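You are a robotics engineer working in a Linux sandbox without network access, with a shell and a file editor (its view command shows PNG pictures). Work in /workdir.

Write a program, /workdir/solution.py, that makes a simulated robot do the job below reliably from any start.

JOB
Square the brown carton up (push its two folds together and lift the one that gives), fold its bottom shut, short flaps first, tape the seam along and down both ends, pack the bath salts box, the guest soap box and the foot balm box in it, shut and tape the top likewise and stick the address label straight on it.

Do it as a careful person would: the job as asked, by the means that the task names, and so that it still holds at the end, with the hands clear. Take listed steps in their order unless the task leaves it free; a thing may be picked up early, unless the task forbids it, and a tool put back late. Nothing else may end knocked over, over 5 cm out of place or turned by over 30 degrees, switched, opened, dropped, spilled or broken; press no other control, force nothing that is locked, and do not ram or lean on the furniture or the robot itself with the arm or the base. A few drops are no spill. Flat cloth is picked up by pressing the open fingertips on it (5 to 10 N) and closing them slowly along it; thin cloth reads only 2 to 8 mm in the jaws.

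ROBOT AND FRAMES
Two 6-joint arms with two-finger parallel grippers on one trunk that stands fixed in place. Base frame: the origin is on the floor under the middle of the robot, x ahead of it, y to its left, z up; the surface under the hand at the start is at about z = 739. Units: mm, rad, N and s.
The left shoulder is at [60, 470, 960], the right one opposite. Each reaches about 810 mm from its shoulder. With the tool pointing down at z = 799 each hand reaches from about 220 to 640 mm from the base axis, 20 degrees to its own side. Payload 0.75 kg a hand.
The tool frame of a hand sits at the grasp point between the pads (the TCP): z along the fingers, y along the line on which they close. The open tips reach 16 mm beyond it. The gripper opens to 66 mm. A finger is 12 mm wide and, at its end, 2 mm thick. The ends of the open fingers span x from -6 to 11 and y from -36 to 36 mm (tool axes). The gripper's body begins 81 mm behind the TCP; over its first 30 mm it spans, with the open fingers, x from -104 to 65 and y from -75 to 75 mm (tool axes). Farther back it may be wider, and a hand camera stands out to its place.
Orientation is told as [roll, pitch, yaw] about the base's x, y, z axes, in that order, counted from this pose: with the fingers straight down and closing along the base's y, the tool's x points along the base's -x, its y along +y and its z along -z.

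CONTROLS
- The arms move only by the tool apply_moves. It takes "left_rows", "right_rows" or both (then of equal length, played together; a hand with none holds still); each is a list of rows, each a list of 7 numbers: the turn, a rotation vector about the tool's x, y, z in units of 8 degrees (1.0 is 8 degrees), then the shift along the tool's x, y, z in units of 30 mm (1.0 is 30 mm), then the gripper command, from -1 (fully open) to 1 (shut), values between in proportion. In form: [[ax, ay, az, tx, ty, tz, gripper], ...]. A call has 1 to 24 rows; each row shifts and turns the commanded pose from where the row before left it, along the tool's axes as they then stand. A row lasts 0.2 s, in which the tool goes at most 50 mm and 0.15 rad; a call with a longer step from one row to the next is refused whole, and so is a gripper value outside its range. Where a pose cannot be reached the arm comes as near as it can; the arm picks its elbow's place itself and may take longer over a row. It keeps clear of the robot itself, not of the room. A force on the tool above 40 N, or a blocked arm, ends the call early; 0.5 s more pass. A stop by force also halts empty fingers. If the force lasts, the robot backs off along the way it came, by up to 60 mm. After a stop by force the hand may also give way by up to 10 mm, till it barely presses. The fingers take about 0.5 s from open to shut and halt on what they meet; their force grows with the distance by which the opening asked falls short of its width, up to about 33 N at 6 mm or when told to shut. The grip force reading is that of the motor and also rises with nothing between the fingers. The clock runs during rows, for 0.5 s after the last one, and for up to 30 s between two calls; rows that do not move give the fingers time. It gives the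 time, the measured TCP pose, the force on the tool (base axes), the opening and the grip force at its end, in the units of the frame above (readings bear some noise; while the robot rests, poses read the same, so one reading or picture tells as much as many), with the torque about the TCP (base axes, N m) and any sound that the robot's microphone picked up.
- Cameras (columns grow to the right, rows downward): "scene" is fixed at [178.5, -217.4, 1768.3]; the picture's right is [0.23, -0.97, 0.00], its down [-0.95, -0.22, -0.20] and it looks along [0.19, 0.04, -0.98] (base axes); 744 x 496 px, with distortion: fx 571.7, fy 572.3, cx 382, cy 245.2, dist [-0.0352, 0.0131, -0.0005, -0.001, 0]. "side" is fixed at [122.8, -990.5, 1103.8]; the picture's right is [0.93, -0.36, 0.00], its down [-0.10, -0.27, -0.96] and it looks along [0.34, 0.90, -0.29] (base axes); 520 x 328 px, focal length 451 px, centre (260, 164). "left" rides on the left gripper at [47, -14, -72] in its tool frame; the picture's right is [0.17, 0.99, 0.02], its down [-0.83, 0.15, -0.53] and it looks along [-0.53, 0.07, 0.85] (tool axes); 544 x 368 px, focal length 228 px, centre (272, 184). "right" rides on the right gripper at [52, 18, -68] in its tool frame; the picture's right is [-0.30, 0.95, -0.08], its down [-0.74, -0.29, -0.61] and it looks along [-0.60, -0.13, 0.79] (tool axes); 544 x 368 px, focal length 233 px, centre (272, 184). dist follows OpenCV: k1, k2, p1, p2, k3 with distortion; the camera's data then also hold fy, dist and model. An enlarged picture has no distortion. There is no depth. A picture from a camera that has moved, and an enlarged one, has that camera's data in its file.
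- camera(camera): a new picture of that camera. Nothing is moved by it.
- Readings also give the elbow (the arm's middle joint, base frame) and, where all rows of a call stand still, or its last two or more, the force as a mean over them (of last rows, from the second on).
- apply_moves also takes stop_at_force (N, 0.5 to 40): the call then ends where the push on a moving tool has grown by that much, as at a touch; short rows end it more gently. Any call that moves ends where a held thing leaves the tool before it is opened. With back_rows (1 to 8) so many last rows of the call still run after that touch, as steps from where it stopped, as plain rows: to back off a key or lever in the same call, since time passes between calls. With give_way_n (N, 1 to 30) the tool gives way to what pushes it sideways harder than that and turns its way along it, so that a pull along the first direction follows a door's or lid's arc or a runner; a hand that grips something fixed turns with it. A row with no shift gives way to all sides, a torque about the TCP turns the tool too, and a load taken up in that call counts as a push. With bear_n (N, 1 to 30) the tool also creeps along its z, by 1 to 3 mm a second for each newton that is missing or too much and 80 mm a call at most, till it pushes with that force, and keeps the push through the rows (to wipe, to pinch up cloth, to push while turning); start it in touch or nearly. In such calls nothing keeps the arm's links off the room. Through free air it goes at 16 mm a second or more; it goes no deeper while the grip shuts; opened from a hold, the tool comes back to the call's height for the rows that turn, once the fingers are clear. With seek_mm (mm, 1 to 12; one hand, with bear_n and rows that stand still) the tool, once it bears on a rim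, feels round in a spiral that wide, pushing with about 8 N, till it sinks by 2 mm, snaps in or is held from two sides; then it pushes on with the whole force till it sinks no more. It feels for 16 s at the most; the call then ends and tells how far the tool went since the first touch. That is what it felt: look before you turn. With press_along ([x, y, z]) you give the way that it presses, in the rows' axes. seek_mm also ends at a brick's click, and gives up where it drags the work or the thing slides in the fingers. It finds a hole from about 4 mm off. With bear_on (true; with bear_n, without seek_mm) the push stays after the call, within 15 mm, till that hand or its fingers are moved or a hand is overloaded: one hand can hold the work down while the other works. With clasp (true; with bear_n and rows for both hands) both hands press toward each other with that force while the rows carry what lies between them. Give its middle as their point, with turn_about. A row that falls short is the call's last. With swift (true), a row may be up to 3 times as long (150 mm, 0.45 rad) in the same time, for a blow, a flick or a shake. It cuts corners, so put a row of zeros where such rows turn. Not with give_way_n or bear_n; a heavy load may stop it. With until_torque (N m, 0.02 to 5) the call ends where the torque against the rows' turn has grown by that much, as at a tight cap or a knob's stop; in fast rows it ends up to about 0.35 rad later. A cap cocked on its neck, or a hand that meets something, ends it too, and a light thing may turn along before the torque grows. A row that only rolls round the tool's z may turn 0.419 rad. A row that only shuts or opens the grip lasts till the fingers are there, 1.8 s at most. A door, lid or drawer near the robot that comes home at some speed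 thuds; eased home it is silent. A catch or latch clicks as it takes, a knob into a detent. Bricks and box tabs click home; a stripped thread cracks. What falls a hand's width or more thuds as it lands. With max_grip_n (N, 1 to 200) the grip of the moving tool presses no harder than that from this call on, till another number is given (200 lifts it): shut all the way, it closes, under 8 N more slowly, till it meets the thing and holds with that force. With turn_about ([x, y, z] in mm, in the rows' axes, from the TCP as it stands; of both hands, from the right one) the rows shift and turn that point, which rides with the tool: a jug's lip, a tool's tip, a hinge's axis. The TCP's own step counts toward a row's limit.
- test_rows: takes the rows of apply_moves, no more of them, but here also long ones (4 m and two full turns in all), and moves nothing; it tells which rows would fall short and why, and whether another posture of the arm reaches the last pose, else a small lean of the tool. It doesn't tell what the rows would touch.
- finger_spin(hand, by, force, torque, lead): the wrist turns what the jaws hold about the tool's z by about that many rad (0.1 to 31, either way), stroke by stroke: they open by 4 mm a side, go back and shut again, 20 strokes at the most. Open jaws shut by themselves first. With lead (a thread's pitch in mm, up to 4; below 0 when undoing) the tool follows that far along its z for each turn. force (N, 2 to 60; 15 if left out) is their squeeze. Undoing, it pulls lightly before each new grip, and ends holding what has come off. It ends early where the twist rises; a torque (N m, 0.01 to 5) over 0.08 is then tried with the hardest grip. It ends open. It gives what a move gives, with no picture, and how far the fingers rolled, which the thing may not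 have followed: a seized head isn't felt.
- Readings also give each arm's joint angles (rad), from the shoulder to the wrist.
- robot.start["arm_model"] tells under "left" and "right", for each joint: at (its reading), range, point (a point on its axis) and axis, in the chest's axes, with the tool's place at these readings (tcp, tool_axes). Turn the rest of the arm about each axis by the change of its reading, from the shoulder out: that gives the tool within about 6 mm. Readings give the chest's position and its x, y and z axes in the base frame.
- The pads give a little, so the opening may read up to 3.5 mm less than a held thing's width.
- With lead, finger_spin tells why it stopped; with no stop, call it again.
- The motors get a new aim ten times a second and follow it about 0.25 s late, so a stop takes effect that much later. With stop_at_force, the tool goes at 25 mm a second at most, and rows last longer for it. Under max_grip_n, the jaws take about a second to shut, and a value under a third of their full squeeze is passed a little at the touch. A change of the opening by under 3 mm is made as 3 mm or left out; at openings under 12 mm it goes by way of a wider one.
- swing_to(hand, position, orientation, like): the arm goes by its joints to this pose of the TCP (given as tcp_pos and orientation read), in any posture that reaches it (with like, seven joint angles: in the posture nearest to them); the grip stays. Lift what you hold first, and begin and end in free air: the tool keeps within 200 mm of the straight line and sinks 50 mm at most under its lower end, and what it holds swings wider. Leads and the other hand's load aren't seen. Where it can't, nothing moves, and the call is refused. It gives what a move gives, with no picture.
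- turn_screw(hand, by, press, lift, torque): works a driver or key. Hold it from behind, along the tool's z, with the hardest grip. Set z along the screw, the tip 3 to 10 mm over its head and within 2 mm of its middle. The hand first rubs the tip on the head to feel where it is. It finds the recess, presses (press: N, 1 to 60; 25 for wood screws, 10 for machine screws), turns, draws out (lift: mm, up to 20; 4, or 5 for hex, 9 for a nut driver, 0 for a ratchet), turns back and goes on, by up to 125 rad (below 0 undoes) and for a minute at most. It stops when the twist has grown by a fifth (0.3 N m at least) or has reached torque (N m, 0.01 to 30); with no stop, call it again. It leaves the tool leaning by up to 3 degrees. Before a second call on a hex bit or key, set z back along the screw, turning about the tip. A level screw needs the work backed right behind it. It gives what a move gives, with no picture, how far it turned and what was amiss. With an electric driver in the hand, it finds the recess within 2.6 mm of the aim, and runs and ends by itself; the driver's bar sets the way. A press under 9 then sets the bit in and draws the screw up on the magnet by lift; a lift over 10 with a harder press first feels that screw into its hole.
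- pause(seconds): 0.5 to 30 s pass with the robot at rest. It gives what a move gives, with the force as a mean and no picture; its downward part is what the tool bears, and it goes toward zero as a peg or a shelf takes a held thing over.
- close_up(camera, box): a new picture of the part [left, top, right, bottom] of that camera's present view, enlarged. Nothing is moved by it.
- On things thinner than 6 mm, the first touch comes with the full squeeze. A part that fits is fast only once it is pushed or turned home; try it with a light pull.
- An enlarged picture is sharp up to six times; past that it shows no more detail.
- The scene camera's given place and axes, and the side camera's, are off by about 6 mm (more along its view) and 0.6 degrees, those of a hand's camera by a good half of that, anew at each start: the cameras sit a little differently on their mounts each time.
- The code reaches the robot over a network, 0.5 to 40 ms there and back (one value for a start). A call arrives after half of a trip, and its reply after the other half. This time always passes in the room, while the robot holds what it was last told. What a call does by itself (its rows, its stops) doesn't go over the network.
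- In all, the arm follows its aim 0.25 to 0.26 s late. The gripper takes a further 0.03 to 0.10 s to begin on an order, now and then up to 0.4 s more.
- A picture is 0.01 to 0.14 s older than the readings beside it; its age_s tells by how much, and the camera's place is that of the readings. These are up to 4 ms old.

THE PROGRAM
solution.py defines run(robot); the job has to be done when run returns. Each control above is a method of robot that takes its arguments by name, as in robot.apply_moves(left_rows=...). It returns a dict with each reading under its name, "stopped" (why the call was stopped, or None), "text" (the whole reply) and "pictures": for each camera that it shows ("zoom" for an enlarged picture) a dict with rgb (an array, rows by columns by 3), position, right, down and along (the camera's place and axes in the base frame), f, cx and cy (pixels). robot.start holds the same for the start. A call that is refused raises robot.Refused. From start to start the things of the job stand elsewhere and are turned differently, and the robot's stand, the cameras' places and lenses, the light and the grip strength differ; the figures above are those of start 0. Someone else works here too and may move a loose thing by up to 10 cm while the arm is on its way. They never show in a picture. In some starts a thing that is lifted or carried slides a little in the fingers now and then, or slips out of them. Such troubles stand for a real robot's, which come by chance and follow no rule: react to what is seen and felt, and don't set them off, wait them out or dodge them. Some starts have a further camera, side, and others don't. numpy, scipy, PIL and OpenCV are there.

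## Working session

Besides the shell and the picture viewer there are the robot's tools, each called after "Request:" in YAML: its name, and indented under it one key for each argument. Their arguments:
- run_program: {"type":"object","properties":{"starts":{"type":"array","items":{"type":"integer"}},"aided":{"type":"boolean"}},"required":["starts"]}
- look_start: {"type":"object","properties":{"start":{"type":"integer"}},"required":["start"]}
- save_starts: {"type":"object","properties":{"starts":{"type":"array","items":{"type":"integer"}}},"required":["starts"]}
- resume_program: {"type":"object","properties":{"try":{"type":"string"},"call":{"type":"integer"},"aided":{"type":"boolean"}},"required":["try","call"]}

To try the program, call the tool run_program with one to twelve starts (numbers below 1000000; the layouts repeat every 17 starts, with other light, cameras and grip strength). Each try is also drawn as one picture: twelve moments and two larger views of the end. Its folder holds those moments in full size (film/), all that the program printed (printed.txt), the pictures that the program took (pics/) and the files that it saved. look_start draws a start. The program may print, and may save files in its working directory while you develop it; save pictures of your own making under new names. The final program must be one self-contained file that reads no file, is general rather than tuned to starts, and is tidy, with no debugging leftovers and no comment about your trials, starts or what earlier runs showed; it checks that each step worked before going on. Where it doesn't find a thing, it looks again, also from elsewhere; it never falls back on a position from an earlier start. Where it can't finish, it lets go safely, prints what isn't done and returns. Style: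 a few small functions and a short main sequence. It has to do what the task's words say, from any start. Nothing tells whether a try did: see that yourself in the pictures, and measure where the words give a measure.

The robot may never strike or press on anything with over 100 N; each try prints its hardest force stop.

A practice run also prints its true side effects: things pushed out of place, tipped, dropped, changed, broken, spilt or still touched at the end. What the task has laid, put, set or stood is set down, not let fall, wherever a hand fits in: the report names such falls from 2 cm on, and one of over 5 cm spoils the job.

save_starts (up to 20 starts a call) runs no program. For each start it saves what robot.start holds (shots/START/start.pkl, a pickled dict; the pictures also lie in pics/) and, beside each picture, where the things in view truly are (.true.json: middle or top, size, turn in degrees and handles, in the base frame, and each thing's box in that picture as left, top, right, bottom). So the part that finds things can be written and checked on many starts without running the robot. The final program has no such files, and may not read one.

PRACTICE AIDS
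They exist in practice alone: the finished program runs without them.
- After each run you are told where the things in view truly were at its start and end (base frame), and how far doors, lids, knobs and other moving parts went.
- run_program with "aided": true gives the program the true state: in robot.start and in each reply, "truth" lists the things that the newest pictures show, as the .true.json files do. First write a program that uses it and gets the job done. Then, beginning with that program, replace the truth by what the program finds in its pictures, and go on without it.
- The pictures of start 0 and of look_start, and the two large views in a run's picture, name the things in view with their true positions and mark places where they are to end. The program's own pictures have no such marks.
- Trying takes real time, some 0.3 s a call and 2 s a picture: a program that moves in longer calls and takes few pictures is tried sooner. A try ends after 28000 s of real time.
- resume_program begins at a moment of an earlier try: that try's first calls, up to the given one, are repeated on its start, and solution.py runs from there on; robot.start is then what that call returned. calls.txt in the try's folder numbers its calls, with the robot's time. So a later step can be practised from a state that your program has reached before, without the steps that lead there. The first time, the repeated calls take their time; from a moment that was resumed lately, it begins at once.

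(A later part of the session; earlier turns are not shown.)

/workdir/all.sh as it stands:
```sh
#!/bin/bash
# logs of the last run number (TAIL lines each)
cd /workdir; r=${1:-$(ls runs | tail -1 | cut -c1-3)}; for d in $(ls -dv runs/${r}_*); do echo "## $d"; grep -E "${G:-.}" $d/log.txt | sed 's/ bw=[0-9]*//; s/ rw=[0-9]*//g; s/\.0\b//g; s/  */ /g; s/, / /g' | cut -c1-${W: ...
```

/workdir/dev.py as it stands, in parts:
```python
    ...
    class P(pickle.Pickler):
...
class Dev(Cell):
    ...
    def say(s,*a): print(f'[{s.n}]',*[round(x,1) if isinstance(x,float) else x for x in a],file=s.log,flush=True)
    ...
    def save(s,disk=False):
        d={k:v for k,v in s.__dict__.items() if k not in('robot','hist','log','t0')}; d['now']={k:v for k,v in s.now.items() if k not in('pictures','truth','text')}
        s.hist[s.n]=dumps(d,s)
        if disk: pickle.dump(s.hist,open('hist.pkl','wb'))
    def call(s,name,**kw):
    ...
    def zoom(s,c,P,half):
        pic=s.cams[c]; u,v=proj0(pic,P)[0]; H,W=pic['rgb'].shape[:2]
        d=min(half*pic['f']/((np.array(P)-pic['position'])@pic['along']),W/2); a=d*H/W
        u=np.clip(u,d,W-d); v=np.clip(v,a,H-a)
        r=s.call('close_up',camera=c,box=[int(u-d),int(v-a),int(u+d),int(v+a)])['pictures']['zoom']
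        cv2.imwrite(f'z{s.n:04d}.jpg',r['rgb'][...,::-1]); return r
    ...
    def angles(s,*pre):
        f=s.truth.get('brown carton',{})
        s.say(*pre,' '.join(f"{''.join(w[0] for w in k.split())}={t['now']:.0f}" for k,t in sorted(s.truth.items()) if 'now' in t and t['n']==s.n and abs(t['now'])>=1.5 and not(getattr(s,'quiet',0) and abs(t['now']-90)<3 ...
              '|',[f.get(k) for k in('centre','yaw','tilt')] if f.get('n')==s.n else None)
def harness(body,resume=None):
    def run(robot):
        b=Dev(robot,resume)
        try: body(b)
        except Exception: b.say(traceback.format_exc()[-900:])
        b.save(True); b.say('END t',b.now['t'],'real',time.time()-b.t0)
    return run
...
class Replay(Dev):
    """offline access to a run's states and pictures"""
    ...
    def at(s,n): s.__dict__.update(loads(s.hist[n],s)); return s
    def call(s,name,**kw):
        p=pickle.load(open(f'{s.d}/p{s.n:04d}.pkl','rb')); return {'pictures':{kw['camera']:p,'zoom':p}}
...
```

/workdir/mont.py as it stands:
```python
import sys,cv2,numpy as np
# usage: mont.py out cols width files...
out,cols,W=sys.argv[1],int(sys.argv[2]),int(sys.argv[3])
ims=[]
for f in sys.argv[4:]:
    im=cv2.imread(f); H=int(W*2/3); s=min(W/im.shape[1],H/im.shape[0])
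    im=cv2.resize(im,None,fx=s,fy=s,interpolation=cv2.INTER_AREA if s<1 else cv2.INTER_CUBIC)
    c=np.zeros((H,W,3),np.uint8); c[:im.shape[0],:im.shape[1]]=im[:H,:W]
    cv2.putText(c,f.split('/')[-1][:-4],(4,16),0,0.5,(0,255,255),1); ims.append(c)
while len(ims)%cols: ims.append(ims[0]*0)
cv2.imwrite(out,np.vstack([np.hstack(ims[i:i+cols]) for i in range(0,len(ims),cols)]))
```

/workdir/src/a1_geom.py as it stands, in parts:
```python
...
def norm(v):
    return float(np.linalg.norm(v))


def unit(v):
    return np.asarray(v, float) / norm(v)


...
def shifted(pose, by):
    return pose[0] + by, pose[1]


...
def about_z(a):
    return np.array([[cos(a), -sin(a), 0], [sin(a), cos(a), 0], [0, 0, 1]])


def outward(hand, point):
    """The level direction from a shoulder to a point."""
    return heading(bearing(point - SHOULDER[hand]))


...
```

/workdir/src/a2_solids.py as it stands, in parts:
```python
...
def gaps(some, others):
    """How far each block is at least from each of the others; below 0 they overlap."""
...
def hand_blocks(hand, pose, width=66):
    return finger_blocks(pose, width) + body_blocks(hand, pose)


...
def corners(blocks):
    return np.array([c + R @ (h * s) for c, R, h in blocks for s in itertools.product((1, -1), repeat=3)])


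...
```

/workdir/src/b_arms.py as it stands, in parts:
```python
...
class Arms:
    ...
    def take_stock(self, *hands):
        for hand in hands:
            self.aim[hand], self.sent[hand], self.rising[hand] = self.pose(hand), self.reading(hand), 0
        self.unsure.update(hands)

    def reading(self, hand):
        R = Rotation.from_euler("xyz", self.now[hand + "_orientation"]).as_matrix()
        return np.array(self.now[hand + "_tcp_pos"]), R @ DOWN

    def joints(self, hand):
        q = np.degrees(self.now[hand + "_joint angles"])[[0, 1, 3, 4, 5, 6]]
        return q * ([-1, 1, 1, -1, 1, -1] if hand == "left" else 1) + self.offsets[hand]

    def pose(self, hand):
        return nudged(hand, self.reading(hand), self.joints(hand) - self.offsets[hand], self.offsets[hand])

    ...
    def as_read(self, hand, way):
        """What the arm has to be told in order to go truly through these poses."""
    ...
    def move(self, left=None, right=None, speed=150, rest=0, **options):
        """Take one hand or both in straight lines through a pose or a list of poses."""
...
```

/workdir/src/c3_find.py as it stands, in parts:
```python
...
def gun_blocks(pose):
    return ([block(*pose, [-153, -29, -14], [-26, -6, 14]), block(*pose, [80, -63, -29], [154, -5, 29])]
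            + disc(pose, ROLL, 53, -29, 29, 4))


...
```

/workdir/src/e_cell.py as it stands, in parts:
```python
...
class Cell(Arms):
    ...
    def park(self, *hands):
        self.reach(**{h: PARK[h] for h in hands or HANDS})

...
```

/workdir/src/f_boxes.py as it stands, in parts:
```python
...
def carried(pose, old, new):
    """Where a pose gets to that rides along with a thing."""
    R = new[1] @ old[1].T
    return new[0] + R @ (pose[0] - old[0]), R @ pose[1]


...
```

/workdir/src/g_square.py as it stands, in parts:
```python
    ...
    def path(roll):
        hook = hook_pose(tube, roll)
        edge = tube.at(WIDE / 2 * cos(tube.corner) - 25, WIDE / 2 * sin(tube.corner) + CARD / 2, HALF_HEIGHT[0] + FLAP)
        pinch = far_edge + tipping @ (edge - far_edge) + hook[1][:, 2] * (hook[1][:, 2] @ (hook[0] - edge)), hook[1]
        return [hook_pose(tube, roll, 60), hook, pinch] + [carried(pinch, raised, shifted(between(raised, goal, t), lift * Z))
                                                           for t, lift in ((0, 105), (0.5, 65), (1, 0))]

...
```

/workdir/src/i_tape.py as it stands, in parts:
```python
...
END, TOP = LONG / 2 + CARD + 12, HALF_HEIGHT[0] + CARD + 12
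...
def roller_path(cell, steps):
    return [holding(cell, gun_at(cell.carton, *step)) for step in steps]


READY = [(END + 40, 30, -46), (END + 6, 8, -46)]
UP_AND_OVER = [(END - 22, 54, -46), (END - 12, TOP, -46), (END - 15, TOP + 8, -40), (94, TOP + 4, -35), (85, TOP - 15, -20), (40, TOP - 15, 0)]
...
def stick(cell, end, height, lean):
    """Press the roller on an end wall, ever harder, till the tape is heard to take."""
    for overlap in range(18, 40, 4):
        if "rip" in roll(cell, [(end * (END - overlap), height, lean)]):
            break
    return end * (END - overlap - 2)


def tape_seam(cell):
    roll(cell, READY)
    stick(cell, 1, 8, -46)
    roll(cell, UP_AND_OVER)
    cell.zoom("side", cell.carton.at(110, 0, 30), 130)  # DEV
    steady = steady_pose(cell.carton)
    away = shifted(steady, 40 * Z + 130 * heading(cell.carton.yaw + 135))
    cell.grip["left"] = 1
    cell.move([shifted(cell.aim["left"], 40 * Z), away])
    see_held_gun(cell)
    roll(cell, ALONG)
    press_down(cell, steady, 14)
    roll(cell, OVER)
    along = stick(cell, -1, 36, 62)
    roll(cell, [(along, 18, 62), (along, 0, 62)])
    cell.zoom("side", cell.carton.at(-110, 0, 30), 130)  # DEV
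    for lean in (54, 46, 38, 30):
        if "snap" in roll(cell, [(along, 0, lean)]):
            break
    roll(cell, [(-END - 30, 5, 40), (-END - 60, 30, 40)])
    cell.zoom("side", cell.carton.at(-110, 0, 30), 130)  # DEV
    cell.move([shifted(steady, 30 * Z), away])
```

View /workdir/w/a.png

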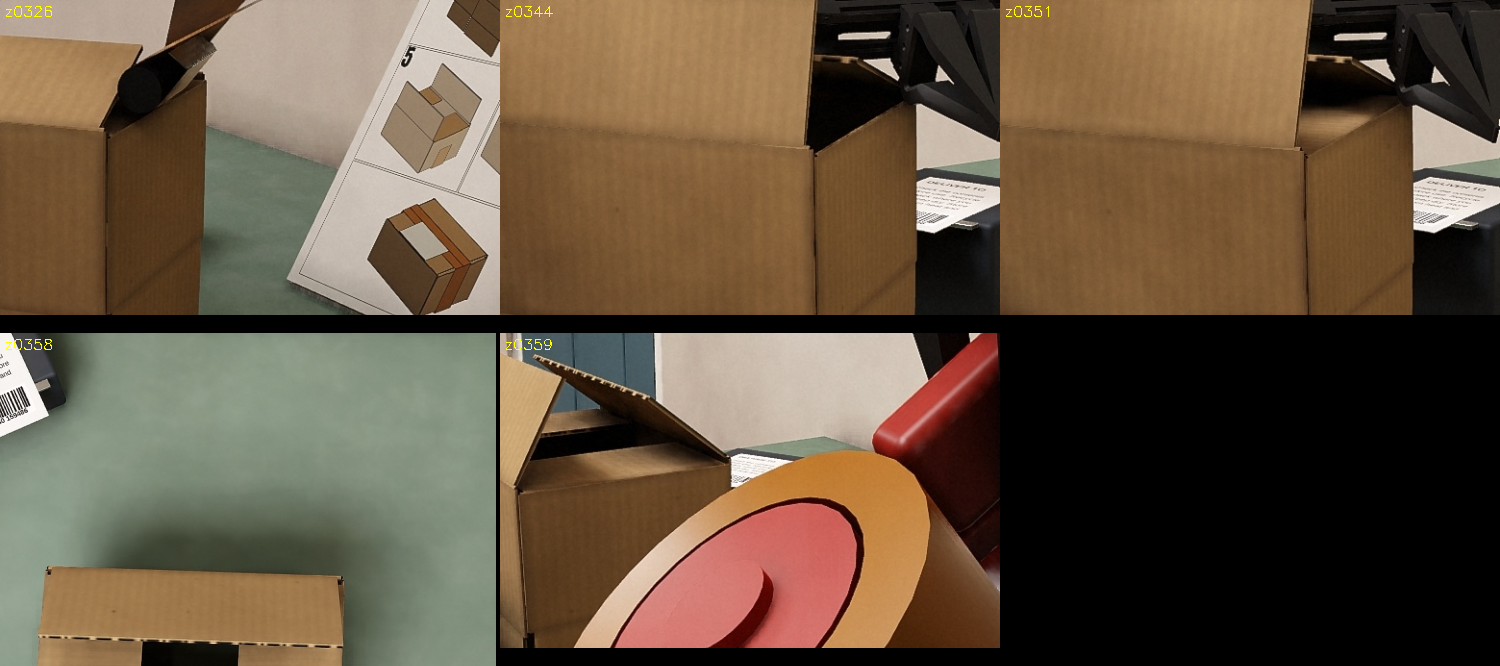

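```bash
cd /workdir && cat > w/f.py <<'E'
import sys; sys.path.insert(0,'/workdir')
from dev import *
r=Replay(sys.argv[1]); h=sys.argv[4] if len(sys.argv)>4 else 'right'
for n in range(int(sys.argv[2]),int(sys.argv[3])):
    if n in r.hist:
        r.at(n); p,R=r.pose(h); print(n,'wrist',round(norm(p-200*R[:,2]-SHOULDER[h])),'q',r.joints(h).round(),'F',r.now[h+'_force'],round(norm(r.now[h+'_force'])))
E
python3 w/f.py 083_start0 302 326; python3 w/f.py 082_start0 311 324; grep -m1 STOP runs/083_start0/log.txt
```

```text
302 wrist 491 q [-18.  17.  83.  -0.  81. 160.] F [1.9, -1.0, -7.5] 8
303 wrist 512 q [-10.  11.  76.  36.  79.   3.] F [-6.0, 0.2, -5.9] 8
304 wrist 559 q [ -5.  27.  56.  47.  78. -45.] F [-9.8, 0.8, -7.5] 12
305 wrist 581 q [-10.  46.  44.  58.  87. -40.] F [-12.4, 3.2, -6.2] 14
306 wrist 581 q [-10.  46.  44.  58.  87. -40.] F [-12.4, 3.2, -6.2] 14
307 wrist 582 q [-10.  46.  43.  58.  88. -39.] F [-12.3, 2.8, -6.8] 14
308 wrist 582 q [-10.  46.  43.  58.  88. -39.] F [-11.2, 2.1, -5.2] 13
309 wrist 582 q [-10.  46.  43.  58.  88. -39.] F [-11.2, 2.1, -5.2] 13
310 wrist 582 q [-10.  46.  43.  58.  88. -39.] F [-11.2, 2.1, -5.2] 13
311 wrist 559 q [ -8.  39.  57.  60.  82. -45.] F [13.6, -2.6, -4.2] 14
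312 wrist 602 q [-12.  58.  25.  62.  94. -31.] F [-12.3, 2.8, -4.7] 13
313 wrist 593 q [-11.  58.  35.  62.  91. -37.] F [-9.4, 1.7, -5.0] 11
314 wrist 585 q [-11.  58.  41.  61.  89. -41.] F [-7.9, 2.0, -4.8] 9
315 wrist 580 q [-11.  57.  45.  61.  88. -43.] F [-8.2, 1.5, -4.8] 10
316 wrist 574 q [-11.  56.  49.  61.  86. -45.] F [-7.4, 2.1, -4.2] 9
317 wrist 565 q [-10.  55.  53.  61.  85. -47.] F [-7.7, 1.8, -3.9] 9
318 wrist 558 q [-10.  53.  57.  61.  83. -49.] F [-7.6, 1.7, -3.4] 8
319 wrist 533 q [ -8.  36.  68.  64.  80. -50.] F [12.6, -3.9, -5.0] 14
320 wrist 558 q [ -8.  37.  57.  63.  85. -41.] F [-10.0, 2.2, -5.5] 12
321 wrist 569 q [ -9.  39.  51.  63.  87. -38.] F [-10.6, 3.0, -5.1] 12
322 wrist 560 q [ -8.  32.  56.  60.  84. -40.] F [12.2, -2.2, -1.9] 13
323 wrist 540 q [ -5.  25.  65.  57.  79. -43.] F [11.9, -2.4, -2.2] 12
324 wrist 501 q [  1.  12.  80.  49.  66. -50.] F [10.3, -1.8, -2.3] 11
325 wrist 448 q [ 21.  -5.  96.  26.  46. -38.] F [8.6, 1.0, -1.4] 9
311 wrist 559 q [ -8.  39.  57.  60.  82. -45.] F [13.6, -2.6, -4.2] 14
312 wrist 573 q [-10.  46.  49.  62.  87. -42.] F [-12.3, 2.5, -4.5] 13
313 wrist 563 q [ -9.  43.  55.  63.  85. -44.] F [14.0, -3.8, -4.3] 15
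314 wrist 555 q [-10.  41.  59.  63.  83. -47.] F [15.0, -4.6, -5.1] 16
315 wrist 552 q [-10.  40.  60.  63.  83. -47.] F [15.1, -5.5, -4.8] 17
316 wrist 552 q [-10.  40.  60.  63.  83. -47.] F [15.1, -5.5, -4.8] 17
317 wrist 556 q [-10.  39.  58.  62.  84. -45.] F [10.0, -4.1, -6.1] 12
318 wrist 559 q [-10.  39.  57.  62.  85. -43.] F [4.8, -2.8, -7.4] 9
319 wrist 559 q [-10.  39.  57.  62.  85. -43.] F [4.8, -2.8, -7.4] 9
320 wrist 568 q [ -9.  40.  52.  62.  87. -38.] F [-11.7, 1.6, -6.0] 13
321 wrist 560 q [ -7.  34.  56.  59.  84. -40.] F [13.7, -2.4, -2.0] 14
322 wrist 541 q [ -5.  27.  65.  57.  79. -43.] F [12.0, -1.8, -3.4] 13
323 wrist 500 q [  2.  13.  80.  50.  66. -48.] F [8.5, -1.1, 2.5] 9
[313] STOP ['stopped in row 3 (right hand): the force on the tool passed its limit at 40 N (the readings are from after the stop); the commanded pose is now the measured one']
```

```bash
cd /workdir && cat > w/f2.py <<'E'
import sys; sys.path.insert(0,'/workdir')
from dev import *
r=Replay('083_start0')
for n in range(310,321):
    r.at(n); P=r.pose('right'); g=carried(ORIGIN,r.gun_hold,P)
    print(n,P[0],'hand-leaflet',gaps(hand_blocks('right',P,22),r.solids['leaflet']).min(1).round()[8:],'gun',round(gap(gun_blocks(g),r.solids['leaflet'])), 'sent',r.sent['right'][0]-r.reading('right')[0],'LF',r.now['left_force'])
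print(corners(r.solids['leaflet'][:1]))
E
python3 w/f2.py; sed -n 311,320p runs/083_start0/calls.txt | cut -c1-260
```

```text
310 [ 647.2 -405.4 1029. ] hand-leaflet [ 79. 120. 129. 130. 145.] gun 52 sent [-1.3  3.2 15.8] LF [1.3, -4.1, 16.4]
311 [ 629.9 -381.8 1020.1] hand-leaflet [ 87. 121. 142. 131. 171.] gun 58 sent [-3.2  2.1 31.6] LF [1.2, -4.2, 17.4]
312 [ 667.1 -416.1 1009.7] hand-leaflet [ 73.  83. 111. 105.] gun 39 sent [-2.4  1.3 17. ] LF [1.8, -3.4, 16.0]
313 [ 661.1 -410.3  958.4] hand-leaflet [ 58.  43.  83. 102. 116.] gun 20 sent [0. 0. 0.] LF [0.3, -0.9, 4.1]
314 [ 653.6 -407.2  928.9] hand-leaflet [ 48.  28.  90.  89. 106.] gun 28 sent [0. 0. 0.] LF [2.0, -1.8, 3.9]
315 [ 648.2 -405.3  913.1] hand-leaflet [ 51.  28.  94.  79. 110.] gun 33 sent [0. 0. 0.] LF [0.2, -0.6, 2.6]
316 [ 641.8 -402.3  900.5] hand-leaflet [ 53.  30.  98.  80. 114.] gun 38 sent [0. 0. 0.] LF [-0.1, -0.7, 3.5]
317 [ 634.5 -398.8  892.9] hand-leaflet [ 56.  32.  94.  83. 121.] gun 40 sent [0. 0. 0.] LF [-0.2, -0.4, 3.3]
318 [ 628.3 -395.3  892. ] hand-leaflet [ 58.  37.  96.  85. 127.] gun 44 sent [0. 0. 0.] LF [-0.5, 0.2, 2.2]
319 [ 609.2 -370.  1006.7] hand-leaflet [106. 114. 150. 135. 183.] gun 69 sent [-2.9 11.5 12.4] LF [-0.1, 0.6, 2.4]
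320 [ 618.6 -372.6 1051.7] hand-leaflet [ 97. 143. 152. 151. 177.] gun 77 sent [ 0.7  0.4 -2.6] LF [-0.6, 0.1, 2.5]
[[ 825.7  -16.   828.8]
 [ 825.7  -16.   740.5]
 [ 892.9 -440.7  828.8]
 [ 892.9 -440.7  740.5]
 [ 635.   -46.2  828.8]
 [ 635.   -46.2  740.5]
 [ 702.3 -470.9  828.8]
 [ 702.3 -470.9  740.5]]
311 531.6 s apply_moves
312 533.2 s apply_moves
313 534.3 s apply_moves
314 535.4 s apply_moves
315 536.5 s apply_moves
316 537.7 s apply_moves
317 539.0 s apply_moves
318 540.4 s apply_moves
319 543.2 s apply_moves
320 544.7 s apply_moves
```

```bash
cd /workdir && cat > solution.py <<'E'
import sys; sys.path.insert(0,'/workdir')
from dev import *
def body(b):
    b.quiet=1; say=b.say; b.say=lambda *a:None
    base=roller_path(b,[(END+30,30,-46)])[0]; S=SHOULDER['right']; T=about_z(-25); base=(S+T@(base[0]-S),T@base[1])
    w=base[0]-200*base[1][:,2]-S; o=outward('right',S+w)
    for d in (545,570,585):
        P=shifted(base,unit(w)*(d-norm(w))); out=[]
        for name,v in (('in',-o),('up',Z),('inup',unit(Z-o))):
            for speed in (50,120,240):
                try: b.move(right=P,speed=60)
                except Exception as e: say(e)
                ok=b.move(right=shifted(P,70*v),speed=speed)
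                out.append(f'{name}{speed}:{"ok" if ok else "STOP"}')
                if not ok:
                    p,R=b.sent['right']; b.call("swing_to", hand='right', position=p.tolist(), like=list(b.now["right_joint angles"]), orientation=Rotation.from_matrix(R @ DOWN).as_euler("xyz").tolist())
                    break
        say(d,*out)
    del b.say
run=harness(body,('081_start0',311))
E
sed -i "s/if k not in('robot','hist','log','t0')/if k not in('robot','hist','log','t0','say')/" dev.py; python3 dry.py
```

```text
dry t=59 calls=54 right far -10 body:13
  right far -6 body:11
```

Request:
resume_program:
  try: "081_start0"
  call: 311
  aided: false

```text
start 0: the program ran to its end; ended at 610 s after 49 calls; force stops 4, the hardest at 46 N; side effects: gift carton back bottom is still touched; gift carton front bottom is still touched; gift gun is still touched; picture: runs/084_start0/film.png
truly, at the start (base frame, mm): brown carton middle [380.0, -240.0, 741.0], turned -55.0 degrees; bath salts box middle [356.0, 133.0, 757.0], turned 112.0 degrees; brown carton inside top [344.0, -265.0, 817.0], turned -55.0 degrees; guest soap box middle [286.0, -2.0, 753.0], turned -20.0 degrees; foot balm box middle [250.0, 121.0, 755.0], turned -87.0 degrees; address label middle [499.0, 56.0, 814.0], turned -52.0 degrees; brown carton back bottom flap middle [393.0, -413.0, 750.0], turned to 0.0 degrees (shut 90.0, open 0.0); label feeder middle [519.0, 72.0, 776.0], turned -52.0 degrees; brown carton back wall middle [466.0, -363.0, 750.0], turned to 178.0 degrees (shut 90.0, open 0.0); brown carton right bottom flap middle [416.0, -440.0, 743.0], turned to -0.0 degrees (shut 90.0, open 0.0); brown carton front bottom flap middle [307.0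, -290.0, 741.0], turned to 0.0 degrees (shut 90.0, open 0.0); brown carton left bottom flap middle [290.0, -259.0, 747.0], turned to 0.0 degrees (shut 90.0, open 0.0); brown carton left top flap middle [430.0, -162.0, 747.0], turned to 0.0 degrees (shut 90.0, open 0.0); brown carton left wall middle [360.0, -211.0, 747.0], turned to 2.0 degrees (shut 90.0, open 0.0); brown carton back top flap middle [539.0, -312.0, 750.0], turned to 0.0 degrees (shut 90.0, open 0.0); brown carton front top flap middle [453.0, -189.0, 741.0], turned to 0.0 degrees (shut 90.0, open 0.0)
truly, at the end (base frame, mm): brown carton middle [367.0, -242.0, 865.0], turned -44.0 degrees; bath salts box middle [356.0, 133.0, 757.0], turned 112.0 degrees; brown carton inside top [421.0, -187.0, 910.0], turned -44.0 degrees; guest soap box middle [379.0, 299.0, 753.0], turned 180.0 degrees; foot balm box middle [250.0, 121.0, 755.0], turned -87.0 degrees; address label middle [499.0, 56.0, 814.0], turned -52.0 degrees; brown carton left bottom flap middle [369.0, -139.0, 912.0], turned to 89.3 degrees (shut 90.0, open 0.0); brown carton front bottom flap middle [393.0, -216.0, 925.0], turned to 75.5 degrees (shut 90.0, open 0.0); brown carton left wall middle [342.0, -112.0, 865.0], turned to 87.4 degrees (shut 90.0, open 0.0); red tape gun middle [596.0, -631.0, 917.0], turned 112.0 degrees; brown carton back bottom flap middle [453.0, -163.0, 924.0], turned to 77.0 degrees (shut 90.0, open 0.0); brown carton back wall middle [478.0, -136.0, 865.0], turned to 92.6 degrees (shut 90.0, open 0.0); brown carton right bottom flap middle [477.0, -239.0, 912.0], turned to 90.2 degrees (shut 90.0, open 0.0); brown carton left top flap middle [342.0, -111.0, 780.0], turned to -0.2 degrees (shut 90.0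, open 0.0); brown carton front top flap middle [367.0, -243.0, 776.0], turned to -0.6 degrees (shut 90.0, open 0.0); brown carton right wall middle [504.0, -267.0, 865.0], turned to 87.4 degrees (shut 90.0, open 0.0)
truly, parts that move: brown carton back bottom flap turns from 90 (shut) to 0 (open) degrees: 0 at the start, 0 to 90.3 on the way, 77 at the end; brown carton back wall turns from 90 (shut) to 0 (open) degrees: 178 at the start, 92.5 to 178 on the way, 92.6 at the end; brown carton right bottom flap turns from 90 (shut) to 0 (open) degrees: -0 at the start, -0 to 90.2 on the way, 90.2 at the end; brown carton front bottom flap turns from 90 (shut) to 0 (open) degrees: 0 at the start, 0 to 90.3 on the way, 75.5 at the end; brown carton left bottom flap turns from 90 (shut) to 0 (open) degrees: 0 at the start, 0 to 90.2 on the way, 89.3 at the end; brown carton left top flap turns from 90 (shut) to 0 (open) degrees: 0 at the start, -0.2 to 0 on the way, -0.2 at the end; brown carton left wall turns from 90 (shut) to 0 (open) degrees: 2 at the start, 2 to 87.5 on the way, 87.4 at the end; brown carton back top flap turns from 90 (shut) to 0 (open) degrees: 0 at the start, 0 to 0 on the way, 0 at the end
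```

```bash
cd /workdir && TAIL=60 W=250 ./all.sh
```

```text
## runs/084_start0
[329] 545 in50:ok in120:ok in240:ok up50:ok up120:ok up240:ok inup50:ok inup120:ok inup240:ok
[347] 570 in50:ok in120:ok in240:ok up50:ok up120:ok up240:ok inup50:ok inup120:ok inup240:ok
[360] 585 in50:ok in120:STOP up50:ok up120:STOP inup50:STOP
[360] END t 610.3 real 113
```

```bash
cd /workdir && python3 - <<'E'
s=open('src/b_arms.py').read()
s=s.replace('''            self.aim[hand], self.sent[hand], self.rising[hand] = self.pose(hand), self.reading(hand), 0
''','''            self.aim[hand], self.rising[hand] = self.pose(hand), 0
            self.sent[hand] = self.as_read(hand, [self.aim[hand]])[0]
''')
open('src/b_arms.py','w').write(s)
s=open('src/i_tape.py').read()
s=s.replace('READY = [(END + 40, 30, -46), (END + 6, 8, -46)]','READY = [(END + 4, 10, -43)]').replace('stick(cell, 1, 8, -46)','stick(cell, 1, 10, -46)')
open('src/i_tape.py','w').write(s)
open('solution.py','w').write('''import sys; sys.path.insert(0,'/workdir')
from dev import *
def body(b):
    b.quiet=1
    tape_seam(b)
    b.park()
    b.zoom('scene',b.carton.middle,200); b.zoom('side',b.carton.middle,200)
run=harness(body,('081_start0',311))
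''')
s=open('dev.py').read()
s=s.replace("""'|',[f.get(k) for k in('centre','yaw','tilt')] if f.get('n')==s.n else None)""","""'|',*s.fresh([f.get(k) for k in('centre','yaw','tilt')]) if f.get('n')==s.n else '')
    def fresh(s,v):
        o=getattr(s,'lastc',None); w=np.r_[v[0],v[1],v[2] or 0]
        if o is not None and np.abs(o-w).max()<1.5: return ''
        s.lastc=w; return [w]""")
open('dev.py','w').write(s)
E
python3 dry.py
```

```text
dry t=41 calls=40 
```

Request:
resume_program:
  try: "081_start0"
  call: 311
  aided: true

```text
start 0: the program ran to its end; ended at 587 s after 37 calls; force stops 0; side effects: gift gun is still touched; picture: runs/085_start0/film.png
truly, at the start (base frame, mm): brown carton middle [380.0, -240.0, 741.0], turned -55.0 degrees; bath salts box middle [356.0, 133.0, 757.0], turned 112.0 degrees; brown carton inside top [344.0, -265.0, 817.0], turned -55.0 degrees; guest soap box middle [286.0, -2.0, 753.0], turned -20.0 degrees; foot balm box middle [250.0, 121.0, 755.0], turned -87.0 degrees; address label middle [499.0, 56.0, 814.0], turned -52.0 degrees; brown carton back bottom flap middle [393.0, -413.0, 750.0], turned to 0.0 degrees (shut 90.0, open 0.0); label feeder middle [519.0, 72.0, 776.0], turned -52.0 degrees; brown carton back wall middle [466.0, -363.0, 750.0], turned to 178.0 degrees (shut 90.0, open 0.0); brown carton right bottom flap middle [416.0, -440.0, 743.0], turned to -0.0 degrees (shut 90.0, open 0.0); brown carton front bottom flap middle [307.0, -290.0, 741.0], turned to 0.0 degrees (shut 90.0, open 0.0); brown carton left bottom flap middle [290.0, -259.0, 747.0], turned to 0.0 degrees (shut 90.0, open 0.0); brown carton left top flap middle [430.0, -162.0, 747.0], turned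 to 0.0 degrees (shut 90.0, open 0.0); brown carton left wall middle [360.0, -211.0, 747.0], turned to 2.0 degrees (shut 90.0, open 0.0); brown carton back top flap middle [539.0, -312.0, 750.0], turned to 0.0 degrees (shut 90.0, open 0.0); brown carton front top flap middle [453.0, -189.0, 741.0], turned to 0.0 degrees (shut 90.0, open 0.0)
truly, at the end (base frame, mm): brown carton middle [389.0, -294.0, 865.0], turned -28.0 degrees; bath salts box middle [356.0, 133.0, 757.0], turned 112.0 degrees; brown carton inside top [425.0, -226.0, 910.0], turned -28.0 degrees; guest soap box middle [379.0, 299.0, 753.0], turned 180.0 degrees; foot balm box middle [250.0, 121.0, 755.0], turned -87.0 degrees; address label middle [499.0, 56.0, 814.0], turned -52.0 degrees; red tape gun middle [250.0, -754.0, 1003.0], turned 179.0 degrees
truly, parts that move: brown carton back bottom flap turns from 90 (shut) to 0 (open) degrees: 0 at the start, 0 to 90.3 on the way, 90.3 at the end; brown carton back wall turns from 90 (shut) to 0 (open) degrees: 178 at the start, 92.5 to 178 on the way, 92.5 at the end; brown carton right bottom flap turns from 90 (shut) to 0 (open) degrees: -0 at the start, -0 to 90.3 on the way, 90.2 at the end; brown carton front bottom flap turns from 90 (shut) to 0 (open) degrees: 0 at the start, 0 to 90.3 on the way, 90.3 at the end; brown carton left bottom flap turns from 90 (shut) to 0 (open) degrees: 0 at the start, 0 to 90.2 on the way, 90.1 at the end; brown carton left top flap turns from 90 (shut) to 0 (open) degrees: 0 at the start, -0.2 to 0 on the way, -0.2 at the end; brown carton left wall turns from 90 (shut) to 0 (open) degrees: 2 at the start, 2 to 87.5 on the way, 87.5 at the end; brown carton back top flap turns from 90 (shut) to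 0 (open) degrees: 0 at the start, 0 to 0 on the way, 0 at the end
```

```bash
cd /workdir && TAIL=60 W=170 ./all.sh; python3 mont.py w/a.png 3 500 runs/085_start0/z*.jpg
```

```text
## runs/085_start0
[312] [129.6 10. -43. ] [133. -2. 4.2] [ 0.3 -1.4 0.9] M -2.7 21.8 | [ 368. -242. 865. -44. 90.]
[313] STOP ['heard: rip']
[313] [107.6 10. -46. ] [126.9 -3.3 -1. ] [ 1.4 -4. 0.2] M -8 21.8 |
[314] [103.6 54. -46. ] [125.1 -6.6 40.1] [ 1.2 -4.4 0.6] M -6.8 21.8 | [ 366. -241. 867. -44. 90.]
[315] STOP ['heard: rip']
[315] [113.6 66.2 -46. ] [121.3 -3.5 58.1] [ 0.2 -2.3 0.7] M -2.9 21.8 | [ 367. -242. 865. -44. 90.]
[316] [110.6 74.2 -40. ] [114.6 1.6 71.1] [ 1. -1.5 0.6] M -0.2 21.8 |
[317] [ 94. 70.2 -35. ] [97.6 -0.1 65.7] [ 0.6 -1.7 1.1] M 0.6 21.8 |
[318] STOP ['heard: rip']
[318] [ 85. 51.2 -20. ] [80.1 2.6 62.1] [ 0.6 1. -0.3] M 4.5 21.8 |
[319] STOP ['heard: rip rip']
[319] [40. 51.2 0. ] [37.7 -0.3 61.7] [0.1 0.3 0.6] M 2.8 21.8 |
[322] hold [-57.9 -17.4 -6.6] [ -0.6 -41.5 0.7] [80.7]
[323] STOP ['heard: rip rip']
[323] [-20. 51.2 12. ] [-18.4 0.6 60.9] [ 0.7 -0.1 0.5] M 0.5 21.8 |
[324] STOP ['heard: rip rip']
[324] [-70. 51.2 22. ] [-64. 2.5 60.8] [ 0.4 -1. 1.3] M -1.3 21.8 |
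[327] STOP ['heard: rip']
[327] [-108. 51.2 40. ] [-101.4 1.2 61.6] [-0.9 -1.8 1.2] M -3.1 21.8 |
[328] [-123.6 54.2 56. ] [-130.3 -7. 47. ] [-1.2 1.8 -1.1] M 4.5 21.8 |
[329] [-121.6 40. 62. ] [-127.9 -6.1 31.4] [-1.1 2. -0.9] M 4.9 21.8 |
[330] [-107.6 36. 62. ] [-123.6 -2.5 28.1] [-0.1 2.7 0.2] M 5.4 21.8 |
[331] [-103.6 36. 62. ] [-124.5 -3.9 25.3] [-0. 3.8 0.2] M 6.4 21.8 |
[332] [-99.6 36. 62. ] [-124.3 -1.8 23.4] [0.4 4.3 0.9] M 7.3 21.8 |
[333] STOP ['heard: rip']
[333] [-95.6 36. 62. ] [-124.4 -0.8 22.2] [0.6 5.1 1.3] M 8.1 21.8 |
[334] STOP ['heard: rip']
[334] [-93.6 18. 62. ] [-123. -2.6 4.2] [0.4 5.1 0.5] M 8.4 22 |
[335] [-93.6 0. 62. ] [-123.8 -4.4 -15.9] [0.1 5.8 0.1] M 8.4 22 |
[337] [-93.6 0. 54. ] [-124.8 -3.4 -15.1] [ 0.5 6.5 -0.5] M 6.4 22 |
[338] STOP ['heard: snap']
[338] [-93.6 0. 46. ] [-124.5 -4.9 -12.7] [-0.1 6.6 -1.6] M 6.4 22 | [ 367. -244. 865. -44. 90.]
[339] [-155.6 5. 40. ] [-166.8 -6.7 -1.9] [-1.5 3.4 -1. ] M 3 22.3 |
[340] [-185.6 30. 40. ] [-197.3 -6.7 23.1] [-1.5 3.4 -1. ] M 2.9 22.3 |
[348] END t 587 real 79.6
```

View /workdir/w/a.png

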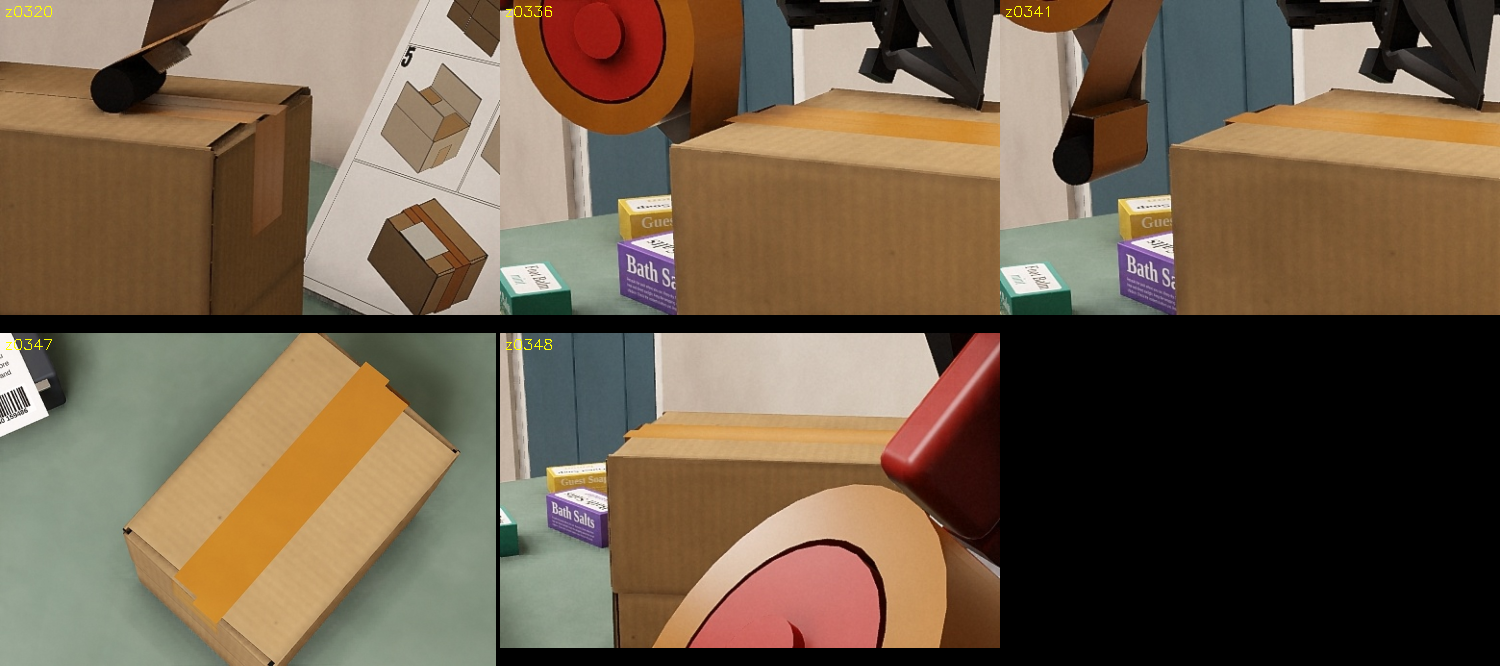

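```bash
cd /workdir; python3 - <<'E'
import cv2
m=cv2.imread('/workdir/runs/085_start0/z0347.jpg'); print(m.shape); H,W=m.shape[:2]
cv2.imwrite('/workdir/w/a.png',cv2.resize(m[int(H*.52):,int(W*.2):int(W*.62)],None,fx=1.6,fy=1.6,interpolation=cv2.INTER_CUBIC))
E
cat w/gun3.py; sed -n 1,30p w/plan1.py
```

```text
(500, 744, 3)
import sys; sys.path[:0]=['/workdir','/workdir/w']
from plan1 import *
c=CELLS[0]; c.gun_hold=gun_grasp(ORIGIN,40)
for wp in ((423,-189,-44),(405,-140,-45),(405,-140,-35),(405,-140,-55)):
 for fl in ((90,)*4+(0,)*4,(90,)*8):
  C=standing(c,*wp,90,fl)
  W=((-70,66,20),(-110,66,35),(-126,55,55),(-126,0,62),(-126,0,38))
  G=[b for w in W for b in gun_blocks(gun_at(C,*w))]; B=[b for w in W for b in hand_blocks('right',holding(c,gun_at(C,*w)),22)]
  out=[]
  for x,y,hd,t,roll in itertools.product((-20,0,20,40),(35,50),(-15,-30,-45,-60),(45,55,65),(0,)):
    p=tips_at(C.at(x,y,54),leaning(heading(C.yaw+hd),t,roll)); m=best_posture('left',[p])[1]
    if m<1: continue
    L=hand_blocks('left',p,0); r=(gap(L,G),gap(L,B)-20,m*5,gap(L[8:],C.blocks()))
    out.append((round(min(r)),x,y,hd,t,np.round(r).astype(int).tolist()))
  print(wp,fl[4],sorted(out)[::-1][:3])
import sys; sys.path.insert(0,'/workdir')
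from dev import *
import lay
GUN={0:(458,-566,3),1:(477,-505,19),3:(576,-534,-19),4:(439,-536,-44),8:(737,-369,-11),10:(428,-641,-37),13:(508,-493,-38)}
def fake(s):
    st=pickle.load(open(f'/workdir/shots/{s}/start.pkl','rb')); T={**lay.truth(s+17),**lay.truth(s)}
    class R: start=st
    c=Cell(R); t=T['brown carton']; c.table=t['centre'][2]-2; c.flat=np.array([*t['centre'][:2],t['yaw']]); V=[View(pickle.load(open(f'/workdir/shots/{k}/start.pkl','rb'))['pictures']['scene']) for k in(s,s+17)]
    for v in V: v.hiding=[]
    c.outline=cv2.convexHull(np.vstack([find_table(v,c.table) for v in V])); c.solids['leaflet']=find_leaflet(V[0],c.table) or find_leaflet(V[1],c.table)
    g=T.get('red tape gun'); g=(*g['centre'][:2],g['yaw']) if g else GUN.get(s)
    c.gun=(np.array([*g[:2],c.table+29]),about_z(g[2])) if g else find_gun(V[0],c.table) or find_gun(V[1],c.table); c.solids['gun']=gun_blocks(c.gun)
    l=T['address label']; c.label=np.array(l['centre']),about_z(l['yaw']+90); c.solids['feeder']=[block(*c.label,[-33,-60,-75],[85,60,0]),label_block(c.label)]
    for k in BOXES: x=T[k+' box']; c.solids[k]=[(np.array(x['centre']),about_z(x['yaw']),np.array(x['size'])/2)]
    del c.robot; c.now={k:v for k,v in st.items() if k!='pictures'}; return c
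if not os.path.exists('/workdir/w/cells.pkl'): pickle.dump([fake(s) for s in range(17)],open('/workdir/w/cells.pkl','wb'))
CELLS=pickle.load(open('/workdir/w/cells.pkl','rb'))
import dev
_best=dev.best
def loud(options,margins,enough,what):
    try: c=_best(options,margins,enough,what)
    except Failed: dev.LAST='NONE'; raise
    m=list(margins(c)); dev.LAST='%.0f@%d'%(min(m),np.argmin(m)); return c
dev.best=loud
if __name__=='__main__':
  for s,c in enumerate(CELLS):
    t=time.time(); g=squaring_spot(c); print(s,c.flat,g,dev.LAST,'%.1fs'%(time.time()-t),'gun',c.gun[0][:2].round(),round(bearing(c.gun[1][:,0])),'edge',round(c.on_table([400,-170])))
```

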